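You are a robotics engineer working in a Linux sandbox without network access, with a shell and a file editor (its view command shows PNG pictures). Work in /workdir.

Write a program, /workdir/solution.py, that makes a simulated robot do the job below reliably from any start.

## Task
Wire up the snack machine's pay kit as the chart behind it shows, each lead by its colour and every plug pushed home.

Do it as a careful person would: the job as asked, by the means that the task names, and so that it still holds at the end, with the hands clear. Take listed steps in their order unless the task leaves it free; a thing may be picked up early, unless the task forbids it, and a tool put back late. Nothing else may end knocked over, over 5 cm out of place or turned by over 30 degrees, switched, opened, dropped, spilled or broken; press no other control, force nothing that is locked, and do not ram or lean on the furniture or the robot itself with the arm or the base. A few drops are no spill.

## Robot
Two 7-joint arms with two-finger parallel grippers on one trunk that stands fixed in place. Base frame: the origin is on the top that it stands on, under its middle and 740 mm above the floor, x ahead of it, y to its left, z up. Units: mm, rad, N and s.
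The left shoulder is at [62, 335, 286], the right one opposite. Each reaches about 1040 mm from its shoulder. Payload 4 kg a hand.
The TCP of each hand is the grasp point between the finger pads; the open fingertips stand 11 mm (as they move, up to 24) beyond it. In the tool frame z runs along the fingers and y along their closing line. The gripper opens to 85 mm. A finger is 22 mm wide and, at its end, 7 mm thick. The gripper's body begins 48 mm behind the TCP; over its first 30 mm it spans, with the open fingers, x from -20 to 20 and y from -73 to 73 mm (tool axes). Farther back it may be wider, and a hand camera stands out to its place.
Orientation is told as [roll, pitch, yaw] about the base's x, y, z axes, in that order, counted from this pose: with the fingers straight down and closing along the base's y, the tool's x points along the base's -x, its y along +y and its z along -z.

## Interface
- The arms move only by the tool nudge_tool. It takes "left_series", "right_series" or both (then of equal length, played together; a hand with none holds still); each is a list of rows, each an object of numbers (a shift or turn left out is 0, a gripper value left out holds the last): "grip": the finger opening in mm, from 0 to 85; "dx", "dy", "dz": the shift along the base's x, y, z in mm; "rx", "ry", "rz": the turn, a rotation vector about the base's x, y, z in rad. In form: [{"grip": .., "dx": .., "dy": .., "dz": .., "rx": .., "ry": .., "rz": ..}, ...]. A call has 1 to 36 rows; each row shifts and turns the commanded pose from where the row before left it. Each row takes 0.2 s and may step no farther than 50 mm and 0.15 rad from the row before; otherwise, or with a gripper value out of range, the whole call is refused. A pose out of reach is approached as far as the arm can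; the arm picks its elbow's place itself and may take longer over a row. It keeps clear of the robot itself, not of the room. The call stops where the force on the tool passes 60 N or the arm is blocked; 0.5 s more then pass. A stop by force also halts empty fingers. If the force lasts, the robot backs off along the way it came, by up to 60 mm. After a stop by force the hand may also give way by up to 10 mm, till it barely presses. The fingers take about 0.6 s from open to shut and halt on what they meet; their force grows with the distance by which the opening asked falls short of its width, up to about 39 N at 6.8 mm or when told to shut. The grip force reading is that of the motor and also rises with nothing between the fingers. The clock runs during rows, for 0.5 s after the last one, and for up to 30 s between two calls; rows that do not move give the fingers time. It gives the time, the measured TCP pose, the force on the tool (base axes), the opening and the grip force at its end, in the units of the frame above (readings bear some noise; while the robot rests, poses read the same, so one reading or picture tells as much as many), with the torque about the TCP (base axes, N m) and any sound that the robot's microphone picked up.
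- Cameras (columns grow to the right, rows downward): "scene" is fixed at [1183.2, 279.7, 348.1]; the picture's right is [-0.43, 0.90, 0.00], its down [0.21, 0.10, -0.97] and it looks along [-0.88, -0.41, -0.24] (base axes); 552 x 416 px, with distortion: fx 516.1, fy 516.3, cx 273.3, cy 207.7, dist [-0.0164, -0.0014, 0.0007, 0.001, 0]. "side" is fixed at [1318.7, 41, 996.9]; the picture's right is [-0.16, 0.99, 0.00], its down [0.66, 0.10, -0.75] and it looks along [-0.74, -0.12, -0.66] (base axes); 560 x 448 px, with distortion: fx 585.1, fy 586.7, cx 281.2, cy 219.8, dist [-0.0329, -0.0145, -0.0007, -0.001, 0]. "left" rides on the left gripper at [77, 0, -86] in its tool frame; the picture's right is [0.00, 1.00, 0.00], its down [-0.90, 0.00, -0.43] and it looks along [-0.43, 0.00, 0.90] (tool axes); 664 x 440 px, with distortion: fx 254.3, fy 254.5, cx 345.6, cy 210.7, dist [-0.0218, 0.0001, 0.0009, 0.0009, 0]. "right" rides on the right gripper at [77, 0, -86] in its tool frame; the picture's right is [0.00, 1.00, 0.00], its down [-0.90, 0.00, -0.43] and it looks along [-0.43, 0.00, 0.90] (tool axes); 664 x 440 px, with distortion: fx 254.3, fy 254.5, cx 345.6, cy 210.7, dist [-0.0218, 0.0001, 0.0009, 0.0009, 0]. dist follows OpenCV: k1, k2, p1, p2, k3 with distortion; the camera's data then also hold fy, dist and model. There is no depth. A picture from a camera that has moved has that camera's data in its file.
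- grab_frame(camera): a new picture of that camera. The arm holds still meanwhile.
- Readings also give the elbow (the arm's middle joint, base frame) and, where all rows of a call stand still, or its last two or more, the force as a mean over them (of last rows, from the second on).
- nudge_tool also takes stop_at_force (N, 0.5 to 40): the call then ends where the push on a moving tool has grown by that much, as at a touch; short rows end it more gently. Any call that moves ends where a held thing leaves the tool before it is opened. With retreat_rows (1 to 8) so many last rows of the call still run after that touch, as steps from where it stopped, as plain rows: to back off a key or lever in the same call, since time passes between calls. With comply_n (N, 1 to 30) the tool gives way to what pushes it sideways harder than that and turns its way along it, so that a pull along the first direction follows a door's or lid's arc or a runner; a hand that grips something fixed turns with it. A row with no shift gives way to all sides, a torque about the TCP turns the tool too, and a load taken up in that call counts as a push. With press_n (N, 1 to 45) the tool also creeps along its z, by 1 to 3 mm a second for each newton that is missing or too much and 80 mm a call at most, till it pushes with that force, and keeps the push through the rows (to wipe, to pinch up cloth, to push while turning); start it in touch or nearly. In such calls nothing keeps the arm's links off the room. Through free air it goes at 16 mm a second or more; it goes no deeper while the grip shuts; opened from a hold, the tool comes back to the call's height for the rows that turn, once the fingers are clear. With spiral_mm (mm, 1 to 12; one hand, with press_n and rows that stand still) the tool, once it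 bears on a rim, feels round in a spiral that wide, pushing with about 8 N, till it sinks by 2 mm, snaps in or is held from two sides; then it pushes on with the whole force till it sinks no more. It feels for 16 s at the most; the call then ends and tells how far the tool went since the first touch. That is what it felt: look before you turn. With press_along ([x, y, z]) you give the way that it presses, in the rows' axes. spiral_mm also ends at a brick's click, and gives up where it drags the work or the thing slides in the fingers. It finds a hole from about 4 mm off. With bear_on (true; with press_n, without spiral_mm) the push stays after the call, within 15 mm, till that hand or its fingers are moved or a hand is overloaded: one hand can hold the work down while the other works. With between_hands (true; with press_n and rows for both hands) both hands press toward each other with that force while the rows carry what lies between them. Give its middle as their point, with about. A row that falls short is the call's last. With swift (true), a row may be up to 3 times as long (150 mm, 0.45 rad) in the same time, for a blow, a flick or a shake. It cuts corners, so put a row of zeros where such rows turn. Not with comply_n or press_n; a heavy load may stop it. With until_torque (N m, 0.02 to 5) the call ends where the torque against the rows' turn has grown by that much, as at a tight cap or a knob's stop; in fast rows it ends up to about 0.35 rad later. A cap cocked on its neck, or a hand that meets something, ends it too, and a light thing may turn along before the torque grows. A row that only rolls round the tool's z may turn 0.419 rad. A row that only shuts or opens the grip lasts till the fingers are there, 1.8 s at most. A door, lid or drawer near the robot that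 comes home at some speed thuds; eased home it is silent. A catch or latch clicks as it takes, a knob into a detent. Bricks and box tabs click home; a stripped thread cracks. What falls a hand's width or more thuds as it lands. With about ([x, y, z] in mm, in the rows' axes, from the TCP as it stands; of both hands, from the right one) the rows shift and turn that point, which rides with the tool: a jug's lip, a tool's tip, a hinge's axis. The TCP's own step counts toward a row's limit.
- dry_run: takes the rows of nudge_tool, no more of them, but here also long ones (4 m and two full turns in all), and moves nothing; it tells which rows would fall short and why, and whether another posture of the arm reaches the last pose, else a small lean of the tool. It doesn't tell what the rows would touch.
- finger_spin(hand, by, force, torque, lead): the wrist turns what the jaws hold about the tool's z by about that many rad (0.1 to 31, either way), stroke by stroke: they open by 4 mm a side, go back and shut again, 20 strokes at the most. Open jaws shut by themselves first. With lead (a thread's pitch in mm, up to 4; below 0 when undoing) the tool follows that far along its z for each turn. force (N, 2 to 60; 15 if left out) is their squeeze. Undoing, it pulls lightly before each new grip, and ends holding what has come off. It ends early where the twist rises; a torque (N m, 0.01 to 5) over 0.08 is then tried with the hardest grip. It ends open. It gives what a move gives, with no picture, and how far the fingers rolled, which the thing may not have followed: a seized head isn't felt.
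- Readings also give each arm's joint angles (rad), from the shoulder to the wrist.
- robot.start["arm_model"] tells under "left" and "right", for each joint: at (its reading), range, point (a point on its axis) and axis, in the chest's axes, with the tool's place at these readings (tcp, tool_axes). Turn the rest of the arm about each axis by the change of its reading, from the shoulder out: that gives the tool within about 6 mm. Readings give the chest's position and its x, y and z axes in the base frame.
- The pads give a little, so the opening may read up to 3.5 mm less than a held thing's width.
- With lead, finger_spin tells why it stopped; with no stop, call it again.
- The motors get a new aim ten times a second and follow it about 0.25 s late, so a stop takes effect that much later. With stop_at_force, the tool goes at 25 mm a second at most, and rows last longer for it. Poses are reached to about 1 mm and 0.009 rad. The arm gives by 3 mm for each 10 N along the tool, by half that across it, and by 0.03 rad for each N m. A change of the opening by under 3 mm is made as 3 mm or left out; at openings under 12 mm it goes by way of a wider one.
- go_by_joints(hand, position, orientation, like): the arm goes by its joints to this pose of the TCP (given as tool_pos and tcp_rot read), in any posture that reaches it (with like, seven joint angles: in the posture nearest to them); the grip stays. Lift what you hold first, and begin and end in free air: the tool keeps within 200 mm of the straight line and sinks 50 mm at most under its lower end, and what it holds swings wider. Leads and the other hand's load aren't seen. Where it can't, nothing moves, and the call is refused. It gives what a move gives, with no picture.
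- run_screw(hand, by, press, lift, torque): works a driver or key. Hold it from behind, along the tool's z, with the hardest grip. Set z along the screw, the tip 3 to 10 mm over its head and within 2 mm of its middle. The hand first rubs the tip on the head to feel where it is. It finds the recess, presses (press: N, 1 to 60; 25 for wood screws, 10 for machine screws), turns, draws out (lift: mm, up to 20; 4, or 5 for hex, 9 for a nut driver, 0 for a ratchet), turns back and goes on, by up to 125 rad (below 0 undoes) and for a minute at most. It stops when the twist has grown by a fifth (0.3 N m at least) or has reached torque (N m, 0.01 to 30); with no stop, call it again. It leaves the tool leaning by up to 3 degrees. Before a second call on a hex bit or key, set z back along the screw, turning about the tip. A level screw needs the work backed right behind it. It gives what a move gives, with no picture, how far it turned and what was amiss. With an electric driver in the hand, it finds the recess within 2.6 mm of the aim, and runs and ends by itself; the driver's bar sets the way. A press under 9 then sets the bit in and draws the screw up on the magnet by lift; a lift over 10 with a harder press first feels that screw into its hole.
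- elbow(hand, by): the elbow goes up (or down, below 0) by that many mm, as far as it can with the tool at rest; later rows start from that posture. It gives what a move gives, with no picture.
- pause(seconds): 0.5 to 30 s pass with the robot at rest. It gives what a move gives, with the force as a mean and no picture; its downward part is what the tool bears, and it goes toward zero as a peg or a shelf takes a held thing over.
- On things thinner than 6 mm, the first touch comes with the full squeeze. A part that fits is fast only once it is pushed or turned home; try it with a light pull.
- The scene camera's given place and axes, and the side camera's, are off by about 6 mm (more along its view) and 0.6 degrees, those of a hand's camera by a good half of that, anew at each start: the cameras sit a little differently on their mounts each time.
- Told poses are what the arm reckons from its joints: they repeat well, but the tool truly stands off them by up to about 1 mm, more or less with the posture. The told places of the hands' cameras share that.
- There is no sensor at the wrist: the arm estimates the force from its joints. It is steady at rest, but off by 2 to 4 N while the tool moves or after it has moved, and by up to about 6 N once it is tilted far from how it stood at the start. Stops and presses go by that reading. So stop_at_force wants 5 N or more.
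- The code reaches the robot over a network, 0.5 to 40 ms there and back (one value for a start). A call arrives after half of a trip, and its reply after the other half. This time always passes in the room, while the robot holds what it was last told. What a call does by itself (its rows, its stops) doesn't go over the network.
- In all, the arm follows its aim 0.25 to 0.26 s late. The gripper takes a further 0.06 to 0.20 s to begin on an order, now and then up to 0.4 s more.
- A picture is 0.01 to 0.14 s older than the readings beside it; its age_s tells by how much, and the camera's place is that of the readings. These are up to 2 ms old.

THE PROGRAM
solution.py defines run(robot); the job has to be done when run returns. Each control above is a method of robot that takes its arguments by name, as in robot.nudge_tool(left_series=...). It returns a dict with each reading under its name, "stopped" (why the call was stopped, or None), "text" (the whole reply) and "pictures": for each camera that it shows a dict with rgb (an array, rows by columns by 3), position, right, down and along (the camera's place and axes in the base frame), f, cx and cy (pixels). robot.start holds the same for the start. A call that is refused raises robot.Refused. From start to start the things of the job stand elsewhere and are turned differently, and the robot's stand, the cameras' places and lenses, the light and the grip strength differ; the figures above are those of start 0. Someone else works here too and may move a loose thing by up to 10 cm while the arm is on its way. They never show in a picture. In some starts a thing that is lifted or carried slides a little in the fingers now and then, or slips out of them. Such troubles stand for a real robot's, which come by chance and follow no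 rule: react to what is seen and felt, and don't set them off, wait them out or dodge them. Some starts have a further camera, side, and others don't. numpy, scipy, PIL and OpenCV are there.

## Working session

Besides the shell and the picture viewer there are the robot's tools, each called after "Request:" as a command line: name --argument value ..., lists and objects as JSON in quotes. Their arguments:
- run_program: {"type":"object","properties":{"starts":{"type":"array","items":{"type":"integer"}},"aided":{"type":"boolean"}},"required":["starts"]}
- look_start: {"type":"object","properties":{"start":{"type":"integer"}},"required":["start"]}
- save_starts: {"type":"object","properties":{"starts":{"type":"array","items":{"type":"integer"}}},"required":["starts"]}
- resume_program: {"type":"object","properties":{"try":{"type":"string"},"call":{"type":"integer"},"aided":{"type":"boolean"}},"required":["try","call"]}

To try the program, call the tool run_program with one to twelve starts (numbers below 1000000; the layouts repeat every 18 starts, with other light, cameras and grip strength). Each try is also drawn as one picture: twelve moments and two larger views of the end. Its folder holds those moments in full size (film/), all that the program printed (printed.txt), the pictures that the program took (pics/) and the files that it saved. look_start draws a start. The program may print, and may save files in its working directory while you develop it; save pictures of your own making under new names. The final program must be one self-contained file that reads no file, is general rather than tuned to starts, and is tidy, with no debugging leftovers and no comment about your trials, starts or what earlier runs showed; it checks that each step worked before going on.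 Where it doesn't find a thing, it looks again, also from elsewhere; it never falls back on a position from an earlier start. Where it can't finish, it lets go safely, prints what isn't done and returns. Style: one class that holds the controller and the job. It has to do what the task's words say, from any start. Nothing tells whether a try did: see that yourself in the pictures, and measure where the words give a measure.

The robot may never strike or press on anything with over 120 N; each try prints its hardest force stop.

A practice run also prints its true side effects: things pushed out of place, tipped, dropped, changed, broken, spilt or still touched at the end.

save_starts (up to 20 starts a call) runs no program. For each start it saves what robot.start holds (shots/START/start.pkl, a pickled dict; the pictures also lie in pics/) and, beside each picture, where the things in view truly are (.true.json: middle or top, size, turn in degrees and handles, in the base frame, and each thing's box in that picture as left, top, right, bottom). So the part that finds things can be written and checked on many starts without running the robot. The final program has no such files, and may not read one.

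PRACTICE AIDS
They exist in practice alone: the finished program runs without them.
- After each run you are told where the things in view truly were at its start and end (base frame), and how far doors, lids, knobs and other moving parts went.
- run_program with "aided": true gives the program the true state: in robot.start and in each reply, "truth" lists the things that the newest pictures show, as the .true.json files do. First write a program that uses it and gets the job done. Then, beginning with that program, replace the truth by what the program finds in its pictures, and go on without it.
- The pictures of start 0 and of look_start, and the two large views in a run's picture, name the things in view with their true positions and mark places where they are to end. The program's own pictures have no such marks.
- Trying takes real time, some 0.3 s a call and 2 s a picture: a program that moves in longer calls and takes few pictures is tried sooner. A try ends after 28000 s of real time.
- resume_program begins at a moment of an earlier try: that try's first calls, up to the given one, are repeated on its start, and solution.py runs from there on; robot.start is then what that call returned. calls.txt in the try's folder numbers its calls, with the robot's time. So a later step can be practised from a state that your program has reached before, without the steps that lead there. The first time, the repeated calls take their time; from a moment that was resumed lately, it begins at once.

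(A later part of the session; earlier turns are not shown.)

Request:
run_program --starts '[177,195,213,131,149,134,125,143,142,115,111,119]'

```text
start 177: the program ran to its end; ended at 708 s after 386 calls; force stops 0; side effects: none; picture: runs/043_start177/film.png
truly, at the start (base frame, mm): red lead middle [535.0, -136.0, 5.0]; red plug middle [420.0, -72.0, 8.0], turned 29.0 degrees; red plug middle [543.0, -6.0, 8.0], turned 28.0 degrees; yellow lead middle [471.0, -107.0, 3.0]; yellow plug middle [278.0, -30.0, 8.0], turned 26.0 degrees; yellow plug middle [532.0, 88.0, 8.0], turned 26.0 degrees; green lead middle [696.0, 79.0, 3.0]; green plug middle [736.0, 200.0, 8.0], turned 10.0 degrees; green plug middle [599.0, 175.0, 8.0], turned 10.0 degrees; blue lead middle [804.0, 110.0, -2.0]; blue plug middle [735.0, 302.0, 8.0], turned 63.0 degrees; blue plug middle [607.0, 53.0, 8.0], turned 63.0 degrees
truly, at the end (base frame, mm): red lead middle [445.0, -4.0, 19.0]; red plug middle [328.0, 33.0, 40.0], turned 46.0 degrees; red plug middle [409.0, 114.0, 39.0], turned 46.0 degrees; yellow lead middle [472.0, -13.0, 15.0]; yellow plug middle [242.0, -51.0, 40.0], turned 45.0 degrees; yellow plug middle [514.0, 222.0, 40.0], turned 45.0 degrees; green lead middle [594.0, 155.0, 19.0]; green plug middle [595.0, 303.0, 40.0], turned 45.0 degrees; green plug middle [443.0, 151.0, 40.0], turned 45.0 degrees; blue lead middle [673.0, 173.0, 13.0]; blue plug middle [681.0, 386.0, 40.0], turned 45.0 degrees; blue plug middle [480.0, 185.0, 40.0], turned 45.0 degrees
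All eight plugs are home.

start 195: the program ran to its end; ended at 745 s after 393 calls; force stops 0; side effects: none; picture: runs/043_start195/film.png
truly, at the start (base frame, mm): red lead middle [535.0, -136.0, 5.0]; red plug middle [420.0, -72.0, 8.0], turned 29.0 degrees; red plug middle [543.0, -6.0, 8.0], turned 28.0 degrees; yellow lead middle [471.0, -107.0, 3.0]; yellow plug middle [278.0, -30.0, 8.0], turned 26.0 degrees; yellow plug middle [532.0, 88.0, 8.0], turned 26.0 degrees; green lead middle [696.0, 79.0, 3.0]; green plug middle [736.0, 200.0, 8.0], turned 10.0 degrees; green plug middle [599.0, 175.0, 8.0], turned 10.0 degrees; blue lead middle [804.0, 110.0, -2.0]; blue plug middle [735.0, 302.0, 8.0], turned 63.0 degrees; blue plug middle [607.0, 53.0, 8.0], turned 63.0 degrees
truly, at the end (base frame, mm): red lead middle [446.0, -2.0, 19.0]; red plug middle [328.0, 33.0, 40.0], turned 46.0 degrees; red plug middle [409.0, 114.0, 40.0], turned 46.0 degrees; yellow lead middle [468.0, -14.0, 14.0]; yellow plug middle [242.0, -50.0, 40.0], turned 46.0 degrees; yellow plug middle [514.0, 221.0, 40.0], turned 44.0 degrees; green lead middle [596.0, 162.0, 20.0]; green plug middle [595.0, 303.0, 40.0], turned 46.0 degrees; green plug middle [443.0, 151.0, 40.0], turned 46.0 degrees; blue lead middle [665.0, 168.0, 13.0]; blue plug middle [681.0, 386.0, 40.0], turned 45.0 degrees; blue plug middle [480.0, 185.0, 40.0], turned 45.0 degrees
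All eight plugs are home.

start 213: the program ran to its end; ended at 702 s after 393 calls; force stops 0; side effects: none; picture: runs/043_start213/film.png
truly, at the start (base frame, mm): red lead middle [535.0, -136.0, 5.0]; red plug middle [420.0, -72.0, 8.0], turned 29.0 degrees; red plug middle [543.0, -6.0, 8.0], turned 28.0 degrees; yellow lead middle [471.0, -107.0, 3.0]; yellow plug middle [278.0, -30.0, 8.0], turned 26.0 degrees; yellow plug middle [532.0, 88.0, 8.0], turned 26.0 degrees; green lead middle [696.0, 79.0, 3.0]; green plug middle [736.0, 200.0, 8.0], turned 10.0 degrees; green plug middle [599.0, 175.0, 8.0], turned 10.0 degrees; blue lead middle [804.0, 110.0, -2.0]; blue plug middle [735.0, 302.0, 8.0], turned 63.0 degrees; blue plug middle [607.0, 53.0, 8.0], turned 63.0 degrees
truly, at the end (base frame, mm): red lead middle [445.0, -4.0, 19.0]; red plug middle [328.0, 33.0, 40.0], turned 46.0 degrees; red plug middle [409.0, 114.0, 40.0], turned 45.0 degrees; yellow lead middle [472.0, -13.0, 15.0]; yellow plug middle [242.0, -51.0, 40.0], turned 45.0 degrees; yellow plug middle [514.0, 222.0, 40.0], turned 45.0 degrees; green lead middle [595.0, 158.0, 20.0]; green plug middle [595.0, 303.0, 40.0], turned 45.0 degrees; green plug middle [443.0, 151.0, 40.0], turned 46.0 degrees; blue lead middle [676.0, 174.0, 13.0]; blue plug middle [682.0, 386.0, 40.0], turned 45.0 degrees; blue plug middle [480.0, 185.0, 40.0], turned 45.0 degrees
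Setback: the blue plug is no longer where it was seen.
All eight plugs are home.

start 131: the program ran to its end; ended at 1873 s after 952 calls; force stops 0; side effects: none; picture: runs/043_start131/film.png
truly, at the start (base frame, mm): red lead middle [451.0, -57.0, 3.0]; red plug middle [325.0, -88.0, 8.0], turned 71.0 degrees; red plug middle [369.0, 44.0, 8.0], turned 71.0 degrees; yellow lead middle [595.0, -122.0, -8.0]; yellow plug middle [391.0, -167.0, 8.0], turned 58.0 degrees; yellow plug middle [546.0, 76.0, 8.0], turned 62.0 degrees; green lead middle [766.0, 103.0, 4.0]; green plug middle [701.0, 218.0, 8.0], turned 62.0 degrees; green plug middle [634.0, 95.0, 8.0], turned 61.0 degrees; blue lead middle [652.0, 123.0, 3.0]; blue plug middle [656.0, 328.0, 8.0], turned 42.0 degrees; blue plug middle [448.0, 140.0, 8.0], turned 42.0 degrees
truly, at the end (base frame, mm): red lead middle [445.0, -3.0, 19.0]; red plug middle [328.0, 33.0, 40.0], turned 45.0 degrees; red plug middle [409.0, 114.0, 40.0], turned 45.0 degrees; yellow lead middle [478.0, -3.0, 15.0]; yellow plug middle [242.0, -50.0, 40.0], turned 45.0 degrees; yellow plug middle [514.0, 222.0, 40.0], turned 45.0 degrees; green lead middle [590.0, 150.0, 23.0]; green plug middle [595.0, 302.0, 40.0], turned 41.0 degrees; green plug middle [443.0, 151.0, 40.0], turned 45.0 degrees; blue lead middle [637.0, 157.0, 12.0]; blue plug middle [681.0, 386.0, 40.0], turned 45.0 degrees; blue plug middle [480.0, 185.0, 40.0], turned 45.0 degrees
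Setback: another lead lies over the blue plug.
Setback: the right arm met something: stopped in row 3 (right hand): the force on the tool changed by as much as was asked; the commanded pose now lies on the row's line, as far along as the tool got.
Setback: the fingers closed to 12.8 mm, not on what they were meant to.
Setback: another lead lies over the blue plug.
Setback: the right arm met something: stopped in row 2 (right hand): the force on the tool changed by as much as was asked; the commanded pose now lies on the row's line, as far along as the tool got.
Setback: the blue plug does not sit right in the fingers.
Setback: the blue plug is no longer where it was seen.
Setback: the blue plug is no longer where it was seen.
Setback: the blue plug does not sit right in the fingers.
Setback: the blue plug is no longer where it was seen.
All eight plugs are home.

start 149: the program ran to its end; ended at 791 s after 415 calls; force stops 0; side effects: none; picture: runs/043_start149/film.png
truly, at the start (base frame, mm): red lead middle [451.0, -57.0, 3.0]; red plug middle [325.0, -88.0, 8.0], turned 71.0 degrees; red plug middle [369.0, 44.0, 8.0], turned 71.0 degrees; yellow lead middle [595.0, -122.0, -8.0]; yellow plug middle [391.0, -167.0, 8.0], turned 58.0 degrees; yellow plug middle [546.0, 76.0, 8.0], turned 62.0 degrees; green lead middle [766.0, 103.0, 4.0]; green plug middle [701.0, 218.0, 8.0], turned 62.0 degrees; green plug middle [634.0, 95.0, 8.0], turned 61.0 degrees; blue lead middle [652.0, 123.0, 3.0]; blue plug middle [656.0, 328.0, 8.0], turned 42.0 degrees; blue plug middle [448.0, 140.0, 8.0], turned 42.0 degrees
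truly, at the end (base frame, mm): red lead middle [445.0, -4.0, 19.0]; red plug middle [328.0, 33.0, 40.0], turned 45.0 degrees; red plug middle [409.0, 114.0, 40.0], turned 45.0 degrees; yellow lead middle [475.0, -8.0, 14.0]; yellow plug middle [242.0, -50.0, 40.0], turned 45.0 degrees; yellow plug middle [514.0, 222.0, 40.0], turned 45.0 degrees; green lead middle [591.0, 153.0, 24.0]; green plug middle [595.0, 303.0, 40.0], turned 45.0 degrees; green plug middle [443.0, 151.0, 40.0], turned 45.0 degrees; blue lead middle [657.0, 163.0, 13.0]; blue plug middle [681.0, 386.0, 40.0], turned 45.0 degrees; blue plug middle [480.0, 185.0, 40.0], turned 45.0 degrees
All eight plugs are home.

start 134: the program ran to its end; ended at 704 s after 384 calls; force stops 0; side effects: none; picture: runs/043_start134/film.png
truly, at the start (base frame, mm): red lead middle [500.0, -73.0, 3.0]; red plug middle [380.0, -123.0, 8.0], turned 80.0 degrees; red plug middle [403.0, 15.0, 8.0], turned 80.0 degrees; yellow lead middle [543.0, -103.0, 3.0]; yellow plug middle [354.0, -190.0, 8.0], turned 71.0 degrees; yellow plug middle [444.0, 75.0, 8.0], turned 73.0 degrees; green lead middle [701.0, 98.0, 3.0]; green plug middle [637.0, 214.0, 8.0], turned 61.0 degrees; green plug middle [570.0, 91.0, 8.0], turned 62.0 degrees; blue lead middle [676.0, 104.0, 4.0]; blue plug middle [715.0, 306.0, 8.0], turned 29.0 degrees; blue plug middle [478.0, 159.0, 8.0], turned 37.0 degrees
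truly, at the end (base frame, mm): red lead middle [445.0, -3.0, 19.0]; red plug middle [328.0, 33.0, 40.0], turned 45.0 degrees; red plug middle [409.0, 114.0, 40.0], turned 46.0 degrees; yellow lead middle [477.0, -14.0, 14.0]; yellow plug middle [242.0, -50.0, 40.0], turned 45.0 degrees; yellow plug middle [514.0, 222.0, 41.0], turned 46.0 degrees; green lead middle [593.0, 156.0, 20.0]; green plug middle [595.0, 303.0, 40.0], turned 45.0 degrees; green plug middle [443.0, 151.0, 40.0], turned 45.0 degrees; blue lead middle [674.0, 174.0, 13.0]; blue plug middle [681.0, 386.0, 40.0], turned 45.0 degrees; blue plug middle [480.0, 185.0, 40.0], turned 45.0 degrees
All eight plugs are home.

start 125: the program ran to its end; ended at 822 s after 419 calls; force stops 0; side effects: none; picture: runs/043_start125/film.png
truly, at the start (base frame, mm): red lead middle [560.0, -122.0, 5.0]; red plug middle [430.0, -110.0, 8.0], turned 56.0 degrees; red plug middle [513.0, -1.0, 8.0], turned 52.0 degrees; yellow lead middle [473.0, -146.0, 3.0]; yellow plug middle [282.0, -52.0, 8.0], turned 25.0 degrees; yellow plug middle [544.0, 46.0, 8.0], turned 21.0 degrees; green lead middle [692.0, 155.0, 3.0]; green plug middle [681.0, 286.0, 8.0], turned 37.0 degrees; green plug middle [569.0, 203.0, 8.0], turned 37.0 degrees; blue lead middle [723.0, 147.0, 3.0]; blue plug middle [711.0, 352.0, 8.0], turned 47.0 degrees; blue plug middle [518.0, 149.0, 8.0], turned 47.0 degrees
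truly, at the end (base frame, mm): red lead middle [444.0, -4.0, 20.0]; red plug middle [328.0, 33.0, 40.0], turned 45.0 degrees; red plug middle [409.0, 114.0, 40.0], turned 45.0 degrees; yellow lead middle [471.0, -13.0, 14.0]; yellow plug middle [242.0, -50.0, 40.0], turned 45.0 degrees; yellow plug middle [514.0, 222.0, 40.0], turned 45.0 degrees; green lead middle [591.0, 154.0, 20.0]; green plug middle [595.0, 303.0, 40.0], turned 45.0 degrees; green plug middle [443.0, 151.0, 40.0], turned 45.0 degrees; blue lead middle [679.0, 176.0, 13.0]; blue plug middle [681.0, 386.0, 40.0], turned 45.0 degrees; blue plug middle [480.0, 185.0, 40.0], turned 45.0 degrees
All eight plugs are home.

start 143: the program ran to its end; ended at 1013 s after 518 calls; force stops 0; side effects: none; picture: runs/043_start143/film.png
truly, at the start (base frame, mm): red lead middle [560.0, -122.0, 5.0]; red plug middle [430.0, -110.0, 8.0], turned 56.0 degrees; red plug middle [513.0, -1.0, 8.0], turned 52.0 degrees; yellow lead middle [473.0, -146.0, 3.0]; yellow plug middle [282.0, -52.0, 8.0], turned 25.0 degrees; yellow plug middle [544.0, 46.0, 8.0], turned 21.0 degrees; green lead middle [692.0, 155.0, 3.0]; green plug middle [681.0, 286.0, 8.0], turned 37.0 degrees; green plug middle [569.0, 203.0, 8.0], turned 37.0 degrees; blue lead middle [723.0, 147.0, 3.0]; blue plug middle [711.0, 352.0, 8.0], turned 47.0 degrees; blue plug middle [518.0, 149.0, 8.0], turned 47.0 degrees
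truly, at the end (base frame, mm): red lead middle [445.0, -4.0, 19.0]; red plug middle [328.0, 33.0, 40.0], turned 45.0 degrees; red plug middle [409.0, 114.0, 40.0], turned 45.0 degrees; yellow lead middle [473.0, -10.0, 14.0]; yellow plug middle [242.0, -50.0, 40.0], turned 45.0 degrees; yellow plug middle [514.0, 222.0, 40.0], turned 45.0 degrees; green lead middle [568.0, 164.0, 31.0]; green plug middle [443.0, 151.0, 40.0], turned 45.0 degrees; green plug middle [595.0, 302.0, 40.0], turned 44.0 degrees; blue lead middle [686.0, 183.0, 13.0]; blue plug middle [681.0, 386.0, 40.0], turned 45.0 degrees; blue plug middle [480.0, 185.0, 40.0], turned 45.0 degrees
Setback: the green plug did not go home.
All eight plugs are home.

start 142: the program ran to its end; ended at 1055 s after 564 calls; force stops 0; side effects: none; picture: runs/043_start142/film.png
truly, at the start (base frame, mm): red lead middle [555.0, -81.0, 4.0]; red plug middle [460.0, 10.0, 8.0], turned 14.0 degrees; red plug middle [597.0, 43.0, 8.0], turned 14.0 degrees; yellow lead middle [534.0, -161.0, -4.0]; yellow plug middle [328.0, -155.0, 8.0], turned 46.0 degrees; yellow plug middle [524.0, 44.0, 8.0], turned 45.0 degrees; green lead middle [703.0, 120.0, 3.0]; green plug middle [704.0, 252.0, 8.0], turned 32.0 degrees; green plug middle [585.0, 179.0, 8.0], turned 32.0 degrees; blue lead middle [776.0, 127.0, 3.0]; blue plug middle [772.0, 332.0, 8.0], turned 44.0 degrees; blue plug middle [571.0, 137.0, 8.0], turned 44.0 degrees
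truly, at the end (base frame, mm): red lead middle [445.0, -3.0, 19.0]; red plug middle [328.0, 33.0, 40.0], turned 45.0 degrees; red plug middle [409.0, 114.0, 40.0], turned 46.0 degrees; yellow lead middle [477.0, -7.0, 14.0]; yellow plug middle [242.0, -50.0, 40.0], turned 46.0 degrees; yellow plug middle [514.0, 222.0, 40.0], turned 45.0 degrees; green lead middle [593.0, 154.0, 24.0]; green plug middle [595.0, 303.0, 40.0], turned 45.0 degrees; green plug middle [443.0, 151.0, 40.0], turned 45.0 degrees; blue lead middle [643.0, 155.0, 14.0]; blue plug middle [681.0, 386.0, 40.0], turned 45.0 degrees; blue plug middle [479.0, 183.0, 40.0], turned 41.0 degrees
All eight plugs are home.

start 115: the program ran to its end; ended at 562 s after 322 calls; force stops 0; side effects: none; picture: runs/043_start115/film.png
truly, at the start (base frame, mm): red lead middle [473.0, -49.0, 3.0]; red plug middle [344.0, -29.0, 8.0], turned 49.0 degrees; red plug middle [436.0, 77.0, 8.0], turned 49.0 degrees; yellow lead middle [517.0, -113.0, 3.0]; yellow plug middle [334.0, -94.0, 8.0], turned 48.0 degrees; yellow plug middle [523.0, 112.0, 8.0], turned 48.0 degrees; green lead middle [716.0, 204.0, 3.0]; green plug middle [641.0, 313.0, 8.0], turned 67.0 degrees; green plug middle [586.0, 185.0, 8.0], turned 67.0 degrees; blue lead middle [783.0, 80.0, -5.0]; blue plug middle [759.0, 282.0, 8.0], turned 50.0 degrees; blue plug middle [579.0, 68.0, 8.0], turned 50.0 degrees
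truly, at the end (base frame, mm): red lead middle [445.0, -4.0, 19.0]; red plug middle [328.0, 33.0, 40.0], turned 45.0 degrees; red plug middle [409.0, 114.0, 40.0], turned 45.0 degrees; yellow lead middle [457.0, -25.0, 15.0]; yellow plug middle [242.0, -51.0, 40.0], turned 45.0 degrees; yellow plug middle [514.0, 222.0, 40.0], turned 45.0 degrees; green lead middle [591.0, 154.0, 18.0]; green plug middle [595.0, 303.0, 40.0], turned 45.0 degrees; green plug middle [443.0, 151.0, 40.0], turned 45.0 degrees; blue lead middle [690.0, 186.0, 13.0]; blue plug middle [681.0, 386.0, 40.0], turned 45.0 degrees; blue plug middle [480.0, 185.0, 40.0], turned 45.0 degrees
All eight plugs are home.

start 111: the program ran to its end; ended at 616 s after 345 calls; force stops 0; side effects: none; picture: runs/043_start111/film.png
truly, at the start (base frame, mm): red lead middle [264.0, -213.0, 3.0]; red plug middle [139.0, -176.0, 8.0], turned 41.0 degrees; red plug middle [244.0, -84.0, 8.0], turned 41.0 degrees; yellow lead middle [476.0, -218.0, -5.0]; yellow plug middle [272.0, -197.0, 8.0], turned 41.0 degrees; yellow plug middle [482.0, -12.0, 8.0], turned 41.0 degrees; green lead middle [503.0, -27.0, 3.0]; green plug middle [449.0, 93.0, 8.0], turned 56.0 degrees; green plug middle [371.0, -23.0, 8.0], turned 56.0 degrees; blue lead middle [617.0, -65.0, -3.0]; blue plug middle [595.0, 140.0, 8.0], turned 48.0 degrees; blue plug middle [412.0, -72.0, 8.0], turned 55.0 degrees
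truly, at the end (base frame, mm): red lead middle [302.0, -146.0, 19.0]; red plug middle [186.0, -109.0, 40.0], turned 45.0 degrees; red plug middle [267.0, -27.0, 40.0], turned 45.0 degrees; yellow lead middle [335.0, -149.0, 14.0]; yellow plug middle [100.0, -192.0, 40.0], turned 45.0 degrees; yellow plug middle [372.0, 80.0, 40.0], turned 45.0 degrees; green lead middle [450.0, 13.0, 18.0]; green plug middle [454.0, 162.0, 40.0], turned 45.0 degrees; green plug middle [302.0, 10.0, 40.0], turned 45.0 degrees; blue lead middle [550.0, 46.0, 14.0]; blue plug middle [540.0, 245.0, 40.0], turned 45.0 degrees; blue plug middle [338.0, 43.0, 40.0], turned 45.0 degrees
All eight plugs are home.

start 119: the program ran to its end; ended at 675 s after 361 calls; force stops 0; side effects: none; picture: runs/043_start119/film.png
truly, at the start (base frame, mm): red lead middle [315.0, -220.0, 3.0]; red plug middle [185.0, -210.0, 8.0], turned 53.0 degrees; red plug middle [269.0, -98.0, 8.0], turned 53.0 degrees; yellow lead middle [304.0, -276.0, 3.0]; yellow plug middle [104.0, -224.0, 8.0], turned 33.0 degrees; yellow plug middle [340.0, -72.0, 8.0], turned 33.0 degrees; green lead middle [468.0, 2.0, 3.0]; green plug middle [412.0, 120.0, 8.0], turned 56.0 degrees; green plug middle [334.0, 3.0, 8.0], turned 56.0 degrees; blue lead middle [646.0, -61.0, -6.0]; blue plug middle [617.0, 140.0, 8.0], turned 51.0 degrees; blue plug middle [442.0, -78.0, 8.0], turned 51.0 degrees
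truly, at the end (base frame, mm): red lead middle [302.0, -146.0, 19.0]; red plug middle [186.0, -109.0, 40.0], turned 44.0 degrees; red plug middle [267.0, -27.0, 40.0], turned 45.0 degrees; yellow lead middle [329.0, -154.0, 13.0]; yellow plug middle [100.0, -192.0, 40.0], turned 45.0 degrees; yellow plug middle [372.0, 80.0, 40.0], turned 45.0 degrees; green lead middle [452.0, 15.0, 18.0]; green plug middle [454.0, 162.0, 40.0], turned 45.0 degrees; green plug middle [302.0, 10.0, 40.0], turned 45.0 degrees; blue lead middle [550.0, 46.0, 14.0]; blue plug middle [540.0, 245.0, 40.0], turned 45.0 degrees; blue plug middle [338.0, 43.0, 40.0], turned 45.0 degrees
All eight plugs are home.
```

```bash
cd /workdir && ls && ls runs | tail -20 && grep -c LEANT runs/043_*/log.txt; wc -l core.py; diff core.py core_043.py && echo same
```

```text
am7.py
armfit.py
armfit2.py
ba.pkl
ba.py
ba2.pkl
ba2.py
base.py
core.py
core_016.py
core_020.py
core_025.py
core_026.py
core_029.py
core_032.py
core_036.py
core_040.py
core_041.py
core_043.py
crop.py
dev.py
e1.py
e10.py
e11.py
e12.py
e13.py
e14.py
e15.py
e16.py
e17.py
e18.py
e19.py
e2.py
e20.py
e21.py
e22.py
e3.py
e4.py
e5.py
e6.py
e7.py
e8.py
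e9.py
ed.py
exp.py
exp1.py
exp_whole.py
fake.py
fit.py
gaps.py
geo.py
gq.py
handview.py
ih.py
ins.py
kin.py
kitfind.py
kits.pkl
kits2.pkl
kq.py
kq2.py
ks.py
kv.py
lg.py
log.py
mont.py
noside.py
pa.txt
pb.txt
pics
plantest.py
pq.pkl
pq.py
pt1.txt
pt2.txt
q1.py
q2.py
q3.py
q4.py
reach.py
resume.py
rm.py
rp.py
runs
shots
sm.sh
solution.py
start0
strip.py
t1.py
t2.py
t3.py
t4.py
t5.py
t6.py
t7.py
t8.py
top.py
v
vs.py
why.py
zs.py
041_start116
041_start117
041_start118
041_start120
041_start121
041_start124
041_start159
042_start159
043_start111
043_start115
043_start119
043_start125
043_start131
043_start134
043_start142
043_start143
043_start149
043_start177
043_start195
043_start213
runs/043_start111/log.txt:0
runs/043_start115/log.txt:0
runs/043_start119/log.txt:0
runs/043_start125/log.txt:0
runs/043_start131/log.txt:0
runs/043_start134/log.txt:0
runs/043_start142/log.txt:0
runs/043_start143/log.txt:0
runs/043_start149/log.txt:0
runs/043_start177/log.txt:0
runs/043_start195/log.txt:0
runs/043_start213/log.txt:0
1422 core.py
same
```

```bash
cd /workdir && sed -n 1,420p core.py
```

```text
"""Wires the snack machine's pay kit as its chart shows.

Poses are 4x4 matrices in the base frame (mm). The kit's frame has its origin on the table under
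the middle of the controller's face, x along the row of boxes and y into their faces. A plug's
frame has its origin in the middle of its body and y along its tip.
"""
from collections import Counter
from itertools import permutations

import cv2
import numpy as np
from scipy.optimize import linear_sum_assignment
from scipy.sparse.csgraph import dijkstra
from scipy.spatial.distance import cdist
from scipy.spatial.transform import Rotation

HANDS = ("right", "left")
OTHER = {"right": "left", "left": "right"}
COLOURS = ("red", "yellow", "green", "blue")

# Keypad, power unit, controller, coin checker, card reader: x from, x to, depth, height, shade.
BOXES = np.array([[-345, -275, 45, 140, .62], [-229, -151, 66, 85, .15], [-108, 108, 60, 95, .36],
                  [157, 223, 75, 150, .72], [272, 347, 36, 130, .14]])
CHART_Y, CHART_BACK, CHART_HALF_WIDTH, CHART_TOP = 141, 151, 212, 432
# The chart's rows: height of the coloured bar, x of the two sockets it joins, size of their holes, length of the lead.
CHART_ROWS = ((310, (-190, -75), (6.5, 6.5), 410), (260, (-310, 75), (13, 9), 660),
              (211, (-25, 190), (13, 9), 410), (161, (25, 310), (13, 5), 640))
SOCKET_NAMES = "power unit", "POWER", "keypad", "KEYS", "COINS", "coin checker", "CARD", "card reader"
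SOCKET_Z = 39.6

PLUG_HALF = np.array([8.43, 13.78, 7.34])
PLUG_ROUNDING = 1.86
PLUG_Z, CABLE_Z = 7.2, 3
PLUG_HOME_Y = -14.1
PLUG_TIP = 12
BOOT = ((-13.78, 4.7), (-27.8, 2.3))  # y and radius at both ends of the cable's boot

WIDE, NARROW = 85.0, 30.0  # finger openings for looking and for taking a plug
PAD_END, PAD_HALF_WIDTH = 23.7, 11.0
OPEN_RUBBER = 9.7, 11.0  # half width and end, in tool axes, of the dark face of an open finger
# Joint angles that hold an arm high and out to its own side.
PARKS = {"left": np.array([-0.55, 0.25, 0, 1.0, 0, 1.6, 0.8]), "right": np.array([-0.85, 0.5, 0, 0.65, 0, 1.6, -0.5])}
# The third joint swings the elbow; its angle is sought in these ever finer steps.
SWINGS = np.linspace(-1.2, 1.2, 9), np.linspace(-0.2, 0.2, 5), np.linspace(-0.06, 0.06, 5)
# Balls that cover an arm: place along it (shoulder 0, elbow 1, wrist 2, flange 3), offset along the
# elbow's axis, radius. The first ones make up the upper arm.
UPPER_ARM_BALLS = 19
ARM_BALLS = np.array([(0, -15, 47), (0, 15, 47), (.12, 0, 50), (.25, 0, 48), (.37, 0, 47), (.5, 0, 47)]
                     + list(np.linspace((.56, 4, 44), (.692, 37.4, 44), 6)) + list(np.linspace((.74, 28, 42), (1, 20, 44), 7))
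                     + [(along, -26, 43) for along in np.linspace(1, 1.4, 5)]
                     + [(1.52, -12, 42), (1.65, 0, 40), (1.77, 0, 44), (1.88, 0, 50), (2, 0, 56), (2.2, 0, 50)]
                     + [(along, 0, 39) for along in (2.4, 2.6, 2.8, 3)])
# Balls that cover a hand, mirrored in y: x, y, z in tool axes, radius, share of the opening in y.
HAND_BALLS = np.array([
    [-8, 3.5, 20.7, 3, .5], [8, 3.5, 20.7, 3, .5], [-6, 5, 10, 5, .5], [6, 5, 10, 5, .5],
    [-4, 7, -2, 7, .5], [4, 7, -2, 7, .5], [0, 10, -20, 14, .5], [0, 10, -44, 20, .5],
    [0, 22, -60, 20, 0], [0, 48, -60, 20, .1], [-12, 15, -74, 8, 0], [-24, 7, -96.5, 12.5, 0], [-16, 22, -96, 13, 0],
    [4, 18, -95, 28, 0], [0, 0, -115, 38, 0], [0, 0, -138, 39, 0],
    [-48, 6, -88, 5, 0], [-48, 18, -88, 5, 0], [-41, 18, -88, 5, 0], [-46, 16, -99, 7, 0], [-46, 16, -110, 7, 0],
    [80, 12, -95, 22, 0], [58, 24, -158, 26, 0]])
MAST_RADIUS, BASE_RADIUS = 30, 47
ROOMS = 6.5, 5, 3.5, 2  # gaps to keep round an arm's links: the widest with which all sockets are reached
HAND_LEEWAY = 4  # the hand's place is surer than that of the links, so it may pass this much nearer
# Grips: lean of the tool and its turn about the vertical (degrees), how far the pads end behind the
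# plug's middle and how high over the table.
PLUGGING_GRIPS = np.array([(1.5, 0, 8, 6.1), (3, 0, 8, 6), (7, 0, 4, 5.4), (10, 0, 8, 5), (11.5, 0, 8, 4.7),
                           (13, 0, 8, 4.5), (13, 0, 4, 4.5), (16, 0, 4, 3.8), (20, 0, 4, 3)])
MOVING_GRIPS = np.array([(tilt, turn, back, 3) for tilt in range(-50, 60, 10) for turn in (0, 180) for back in (-2, 4, 9)]
                        + [(tilt, turn, 0, 3) for tilt in range(-50, 60, 10) for turn in (-20, 20, 160, 200)])
CABLE_GRIPS = np.array([(tilt, turn, 0, 0.8) for tilt in range(-45, 50, 15) for turn in (-30, 0, 30, 150, 180, 210)])
ON_PLUG, ON_CORNERS, ON_CABLE = (16, 18.3), (16, 27), (1, 12)  # ranges of the finger opening
LIFT = (0, 0, 60)
# Places tried for the hole (x, z), and the pushes at each: force, and how near to home it must bring the plug.
PROBES = ((0, 0), (0, 1.8), (0, -1.8), (1.8, 0), (-1.8, 0), (0, 3.6), (0, -3.6))
PUSHES = ((10, 7.7), (16, 6.5), (22, 5.5), (28, 0))
DROOP = 0.002  # how far the hand pitches under a push, in rad per N
MOST_MOVES, MOST_SETBACKS = 50, 9  # moves in all, setbacks in a row


def frame(x=0.0, y=0.0, z=0.0, yaw=0.0, pitch=0.0):
    """Pose, or array of poses, that is turned about z and then about its own x."""
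    x, y, z, yaw, pitch = np.broadcast_arrays(x, y, z, yaw, pitch)
    c, s, cp, sp, zero = np.cos(yaw), np.sin(yaw), np.cos(pitch), np.sin(pitch), np.zeros(x.shape)
    cells = [c, -s * cp, s * sp, x, s, c * cp, -c * sp, y, zero, sp, cp, z, zero, zero, zero, zero + 1]
    return np.stack(cells, -1).reshape(x.shape + (4, 4))


def place(pose, points):
    return np.asarray(points) @ pose[..., :3, :3].swapaxes(-1, -2) + pose[..., None, :3, 3]


def relative(origin, pose):
    return np.linalg.inv(origin) @ pose


def yaw_of(pose):
    return np.arctan2(pose[..., 1, 0], pose[..., 0, 0])


def apart(a, b):
    """Level distance between poses."""
    return np.linalg.norm((a - b)[..., :2, 3], axis=-1)


def lattice(*axes):
    return np.stack(np.meshgrid(*axes, indexing="ij"), -1).reshape(-1, len(axes)).astype(float)


def lying(rows):
    """Poses of plugs on the table, from their x, y, yaw and, if there is a fourth figure, pitch."""
    pitch = rows[..., 3:].sum(-1)
    return frame(rows[..., 0], rows[..., 1], PLUG_Z + PLUG_HALF[1] * np.abs(pitch), rows[..., 2], pitch)


def tool_down(tilt):
    """Tool pointing down, with its camera on the -y side, and leant that way by tilt degrees."""
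    axes = np.array([[0, -1, 0, 0], [-1, 0, 0, 0], [0, 0, -1, 0], [0, 0, 0, 1.0]])
    return frame(pitch=np.radians(tilt)) @ axes


def grasp_pose(tilt, turn, back, height):
    """The tool's pose in the frame of a plug that lies on the table."""
    rise = height - PLUG_Z + PAD_HALF_WIDTH * np.abs(np.sin(np.radians(tilt)))
    return frame(0, -back, rise, np.radians(turn)) @ tool_down(tilt) @ frame(z=-PAD_END)


def standoff(tilt):
    """How far from home a plug is held so that the camera sees the socket past it."""
    return 22 + 0.6 * tilt


def lead_curve(start, end, length):
    """Level points along a lead that lies in a U between plugs at these two poses."""
    angles = np.linspace(0, np.pi, 120)[:, None]
    ray = np.c_[np.cos(angles), np.sin(angles)]
    across, out = np.hsplit(ray / np.linalg.norm(ray, 4, axis=1, keepdims=True), 2)
    share = (1 - across) / 2
    chord = (1 - share) * start[:2, 3] + share * end[:2, 3]
    curves = chord - np.arange(20, 400, 10)[:, None, None] * out * ((1 - share) * start[:2, 1] + share * end[:2, 1])
    return curves[np.abs(np.linalg.norm(np.diff(curves, axis=1), axis=2).sum(1) - length).argmin()]


def crossed(ends, others):
    """Whether two leads must cross, by the places of their ends along the row of boxes."""
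    return np.prod(np.subtract.outer(ends, others)) < 0


def hindrance(before, after, other):
    """From 0 to 1: how much the plug of another lead is hindered by a lead that is carried from one lie to another."""
    if other["colour"] == after["colour"]:
        return 0
    cover = np.interp(cdist(after["lead"], other["body"]).min(), [18, 36], [1, 0])
    if (before["ends"][0] < other["ends"][0]) == (after["ends"][0] < other["ends"][0]):
        return cover
    # Of two leads that cross, the lower one winds round the upper when it is carried back over it.
    if crossed(after["ends"], other["ends"]):
        winds = not crossed(after["ends"], other["homeward"])
    else:
        winds = before["layer"] < other["layer"]
    return max(cover, 0.7 * winds)


def order_costs(harms):
    """For each plug, the least sum of harms[..., earlier, later] over the orders in which it goes first."""
    count = harms.shape[-1]
    ranks = np.argsort(list(permutations(range(count))), axis=1)
    costs = np.tensordot(harms, ranks[:, :, None] < ranks[:, None], ((-2, -1), (1, 2)))
    return costs.reshape(harms.shape[:-1] + (-1,)).min(-1)


def foreign(leads, colour):
    return np.concatenate([points for name, points in leads.items() if name != colour] + [np.zeros((1, 3))])


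def lead_within(plug, leads, back, front, half_width, half_width_aloft):
    """Whether another lead runs through a stretch along the plug, of one width on the table and another over it."""
    x, y, z = place(np.linalg.inv(plug["pose"]), foreign(leads, plug["colour"])).T
    return ((y > back) & (y < front) & (np.abs(x) < np.where(z > 3, half_width_aloft, half_width))).sum() > 4


def covered(plug, leads):
    """Whether another lead runs over the plug, or arches so near to it that the fingers would catch it."""
    return lead_within(plug, leads, -24, 16, 6, 19)


def rows_of(offset, turn, count):
    return [dict(zip(("dx", "dy", "dz", "rx", "ry", "rz"), (np.r_[offset, turn] / count).tolist()))] * count


def turn_between(pose, goal):
    return Rotation.from_matrix(goal[..., :3, :3] @ pose[..., :3, :3].swapaxes(-1, -2)).as_rotvec()


def project(picture, points):
    axes = np.array([picture["right"], picture["down"], picture["along"]])
    seen = (points - picture["position"]) @ axes.T
    depth = np.maximum(seen[..., 2], 1e-3)
    x, y = seen[..., 0] / depth, seen[..., 1] / depth
    k1, k2, p1, p2, k3 = picture.get("dist", np.zeros(5))
    r2 = x * x + y * y
    gain = 1 + r2 * (k1 + r2 * (k2 + r2 * k3))
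    column = picture["cx"] + picture["f"] * (x * gain + 2 * p1 * x * y + p2 * (r2 + 2 * x * x))
    row = picture["cy"] + picture.get("fy", picture["f"]) * (y * gain + 2 * p2 * x * y + p1 * (r2 + 2 * y * y))
    return np.where((r2 < 3)[..., None], np.stack([column, row], -1), -99).astype(np.float32)


def behind_hand(picture, points):
    """Whether the hand that took the picture hides any of the points."""
    centres, radii = picture["hand"]
    rays, offsets = points - picture["position"], centres - picture["position"]
    misses = np.linalg.norm(np.cross(rays[:, None], offsets), axis=-1) / np.linalg.norm(rays, axis=1, keepdims=True)
    return ((misses < radii - 2) & (offsets @ picture["along"] > radii)).any()


def sample(image, pixels):
    """Values of a float image at rows of pixels; NaN outside it."""
    return cv2.remap(image, pixels.astype(np.float32), None, cv2.INTER_LINEAR, borderValue=(np.nan,) * 4)


def balanced(rgb):
    """The picture scaled so that the table, which makes up most of its bright part, is a set grey."""
    pixels = rgb[::4, ::4].reshape(-1, 3)
    brightness = pixels.min(1)
    table = np.median(pixels[brightness >= np.percentile(brightness, 70)], 0)
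    return (rgb * (190 / np.maximum(table, 1))).astype(np.float32)


def tint(rgb, colour):
    red, green, blue = np.moveaxis(rgb, -1, 0)
    return {"red": red - np.maximum(green, blue), "yellow": np.minimum(red, green) - blue,
            "green": green - np.maximum(red, blue), "blue": blue - np.maximum(red, green)}[colour]


def coloured(rgb, colour):
    return tint(rgb, colour) > 0.27 * rgb.max(-1) + 6


def climb(score, start, span, rounds=4, steps=5):
    """Coarse-to-fine grid search for the parameters with the highest score."""
    best, grid = np.asarray(start, float), lattice(*[np.linspace(-1, 1, steps)] * len(start)) * span
    for _ in range(rounds):
        values = score(best + grid)
        best, grid = best + grid[values.argmax()], grid * 0.45
    return best, values.max()


def trend(xs, ys, span):
    """Offset and slope of a line through most of the points, by pairs that lie over `span` apart."""
    slopes = [(ys[i] - ys[j]) / (xs[i] - xs[j]) for i, j in np.argwhere(xs[:, None] - xs > span)]
    slope = np.median(slopes) if len(xs) > 3 and slopes else 0.0
    return np.median(ys - slope * xs), slope


def likeness(values, expected):
    """Correlation of each row of samples with a pattern, lowered by the share that is not in view."""
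    values, expected = np.atleast_3d(values), expected.reshape(1, len(expected), -1)
    known = ~np.isnan(values)
    count = known.sum(1, keepdims=True) + 1e-6
    a, b = (np.where(known, v - np.where(known, v, 0).sum(1, keepdims=True) / count, 0) for v in (values, expected))
    correlation = (a * b).sum((1, 2)) / np.sqrt((a * a).sum((1, 2)) * (b * b).sum((1, 2)) + 1e-9)
    return correlation * np.sqrt(known.mean((1, 2)))


def edge_contrast(image, pixels, normals, width=1.0):
    """How much higher the image is just inside each outline point than just outside."""
    steps = [sample(image, pixels - d * normals) - sample(image, pixels + d * normals) for d in (0.6 * width, 1.6 * width)]
    return np.nan_to_num(np.mean(steps, 0))


def plug_outline(picture, pose):
    """Points of a plug (in its frame) that draw its silhouette, and their outward normals in the picture."""
    a, b = lattice(*[np.linspace(0, np.pi / 2, 3)] * 2).T
    corner = PLUG_HALF - PLUG_ROUNDING + PLUG_ROUNDING * np.c_[np.cos(a) * np.cos(b), np.sin(a) * np.cos(b), np.sin(b)]
    body = (lattice(*[(-1, 1)] * 3)[:, None] * corner).reshape(-1, 3)
    ring = np.linspace(0, 2 * np.pi, 12, endpoint=False)
    boot = np.concatenate([np.c_[radius * np.cos(ring), 0 * ring + y, radius * np.sin(ring)] for y, radius in BOOT])
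    hulls = []
    for part in (body, boot):
        pixels = project(picture, place(pose, part))
        order = cv2.convexHull(pixels, returnPoints=False).ravel()
        hulls.append((part[order], pixels[order]))
    spacing = max(cv2.arcLength(hulls[0][1], True), 1) / 60
    points, normals = [], []
    for (corners, pixels), (_, other) in zip(hulls, hulls[::-1]):
        sides, steps = np.roll(pixels, -1, 0) - pixels, np.roll(corners, -1, 0) - corners
        ends = np.r_[0, np.cumsum(np.linalg.norm(sides, axis=1))]
        for along in np.arange(spacing / 2, ends[-1], spacing):
            i = np.searchsorted(ends, along) - 1
            length = ends[i + 1] - ends[i]
            share = (along - ends[i]) / length
            point = corners[i] + share * steps[i]
            if point[1] > BOOT[1][0] + 1 and cv2.pointPolygonTest(other, (pixels[i] + share * sides[i]).tolist(), True) < -1:
                points.append(point)
                normals.append([sides[i, 1] / length, -sides[i, 0] / length])
    return np.reshape(points, (-1, 3)), np.reshape(normals, (-1, 2))


def fit_plug(picture, image, poses, start, span, rounds=4):
    """Fits a plug's silhouette to a tint image. `poses` turns rows of parameters into plug poses.

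    Gives the parameters and the share of the outline that lies on an edge of the colour.
    """
    for width, shrink in ((1.5, 1), (1.0, 0.3))[:1 + (rounds > 2)]:
        points, normals = plug_outline(picture, poses(np.atleast_2d(start))[0])
        if len(points) < 20:
            return start, 0.0

        def contrast(rows):
            return edge_contrast(image, project(picture, place(poses(rows), points)), normals, width)
        start, _ = climb(lambda rows: contrast(rows).mean(1), start, shrink * np.asarray(span), rounds)
    inside = sample(image, project(picture, place(poses(start[None]), PLUG_HALF * lattice(*[(-.5, .5)] * 3))))
    level = max(np.nan_to_num(inside).mean(), 15)
    return start, np.clip(contrast(start[None]) / (0.5 * level), -1, 1).mean()


def sighting(picture, image, start, span):
    """A plug on the table near the given x, y and yaw. A bent lead may hold its tail up."""
    flat, quality = fit_plug(picture, image, lying, start, span)
    if quality < 0.8:
        tipped, better = fit_plug(picture, image, lying, [*flat, -0.2], [4, 4, 0.08, 0.15])
        if better > max(quality + 0.1, 0.75) and tipped[3] < -0.1:
            return {"pose": lying(tipped[:3]), "quality": better, "tipped": True}
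    return {"pose": lying(flat), "quality": quality, "tipped": False}


def kit_pattern():
    """Points on the boxes, the table before them and the chart, with their shade and colourfulness."""
    table, xs, bars = 0.75, np.linspace(-62, 62, 7), np.array([row[0] for row in CHART_ROWS])
    parts = [(lattice(xs, [CHART_Y], bars), 0.4, 0.6), (lattice(xs, [CHART_Y], bars - 17), table, 0),
             (lattice(np.linspace(-200, 200, 9), [CHART_Y], [135, 420]), table, 0)]
    for x0, x1, depth, height, shade in BOXES:
        xs = np.linspace(x0 + 7, x1 - 7, max(4, int((x1 - x0) / 25)))
        parts += [(lattice(xs, [0], np.linspace(7, height - 7, 4)), shade, 0),
                  (lattice(xs, [8, depth - 8], [height]), shade, 0), (lattice(xs, [-14, -40], [0]), table, 0)]
    looks = [np.tile([np.log(shade + 0.03), colour], (len(points), 1)) for points, shade, colour in parts]
    return np.concatenate([part[0] for part in parts]), np.concatenate(looks)


def fit_kit(pictures):
    """The kit's x, y and yaw that suit the pictures best, and how well."""
    points, expected = kit_pattern()
    looks = [np.dstack([np.log(rgb.mean(2) + 0.03), np.ptp(rgb, axis=2) / (rgb.max(2) + 0.15)])
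             for rgb in (picture["rgb"] / 255 for picture in pictures)]

    def scorer(blur):
        images = [cv2.GaussianBlur(look, (0, 0), blur * picture["f"] / 500) for look, picture in zip(looks, pictures)]

        def score(rows):
            poses = frame(rows[:, 0], rows[:, 1], 0, rows[:, 2])
            return np.mean([(((picture["position"] - poses[:, :3, 3]) * poses[:, :3, 1]).sum(1) < 0)
                            * likeness(sample(image, project(picture, place(poses, points))), expected)
                            for picture, image in zip(pictures, images)], 0)
        return score
    rows = lattice(np.arange(100, 701, 25), np.arange(-400, 401, 25), np.radians(np.arange(0, 360, 7.5)))
    scores = np.concatenate(list(map(scorer(5), np.array_split(rows, 12))))
    score = scorer(2)
    return max((climb(score, row, [20, 20, 0.08]) for row in rows[np.argsort(-scores)[:20]]), key=lambda fit: fit[1])


def fit_socket(picture, kit, socket, span):
    """How far a socket lies from its place in the kit, along x and y, and how well it matches."""
    width, height = socket["hole"]
    points = lattice(np.arange(-9, 9.1, 0.5), [0], np.arange(-7, 7.1, 0.5))
    x, _, z = np.abs(points.T)
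    outside = np.hypot(x, z) - width / 2 if width == height else np.maximum(x - width / 2, z - height / 2)
    points, outside = points[outside < 2.3], outside[outside < 2.3]
    rim, hole = 0.5, 0.1
    expected = (rim - hole) * np.tanh(2 * outside) + (socket["shade"] - rim) * np.tanh(2 * (outside - 1))
    image = picture["rgb"].min(2)

    def score(rows):
        poses = kit @ frame(socket["x"] + rows[:, 0], rows[:, 1], SOCKET_Z)
        return likeness(sample(image, project(picture, place(poses, points))), expected)
    rough, _ = climb(score, [0, 0], [span, span], rounds=1, steps=min(3 * span + 1, 55))
    return climb(score, rough, [0.8, 0.8], rounds=3)


class Wiring:
    """Drives both arms and does the job. A step that does not work raises RuntimeError."""

    def __init__(self, robot):
        self.robot = robot
        self.reading = robot.start
        self.random = np.random.default_rng(0)
        self.arms = {hand: self.arm_model(hand) for hand in HANDS}
        self.camera_shift = {hand: np.zeros(3) for hand in HANDS}
        # Until the kit is found, all the room that it could take up counts as solid.
        self.kit = frame()
        self.blocks = np.array([[[220, -900, 0], [1000, 900, CHART_TOP]]], float)
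        self.least_room = ROOMS[0]
        self.sockets, self.seated = [], set()
        self.plugged = {}  # for each socket, the plan by which its plug was put in
        self.proud = set()  # sockets whose plug was seen to stand out
        self.unrest = 0  # how far, in mm, views stray from their usual places
        self.loose, self.leads = [], {}
        self.carried = Counter()  # for each socket, when its plug was last laid on the table
        self.held = None  # pose of the held plug in the tool's frame
        self.heard, self.failures, self.mends = Counter(), Counter(), Counter()
        self.remedies = {}  # for each socket, the planners to ask first after a setback
        self.askew = set()  # sockets whose plug would not go in as it was held

    # ------------------------------------------------------------------ kinematics

    def arm_model(self, hand):
        told, chest = self.robot.start["arm_model"][hand], np.array(self.robot.start["chest position"])
        points, axes = np.array(told["point"]) + chest, np.array(told["axis"])
        axes /= np.linalg.norm(axes, axis=1, keepdims=True)
        twists = np.zeros((7, 4, 4))
        twists[:, :3, :3], twists[:, :3, 3] = np.cross(np.eye(3), axes[:, None]), np.cross(points, axes)
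        tool = frame(*(np.array(told["tcp"]) + chest))
        tool[:3, :3] = np.transpose(told["tool_axes"])
        return {"at": np.array(told["at"]), "range": np.array(told["range"]), "points": points,
                "axes": axes, "twists": twists, "tool": tool}

    def forward(self, hand, joints):
        """Tool pose, and a point on each joint's axis and its direction, for rows of joint angles."""
        arm = self.arms[hand]
        angles = (joints - arm["at"])[..., None, None]
        links = np.eye(4) + np.sin(angles) * arm["twists"] + (1 - np.cos(angles)) * (arm["twists"] @ arm["twists"])
        for i in range(1, 7):
```

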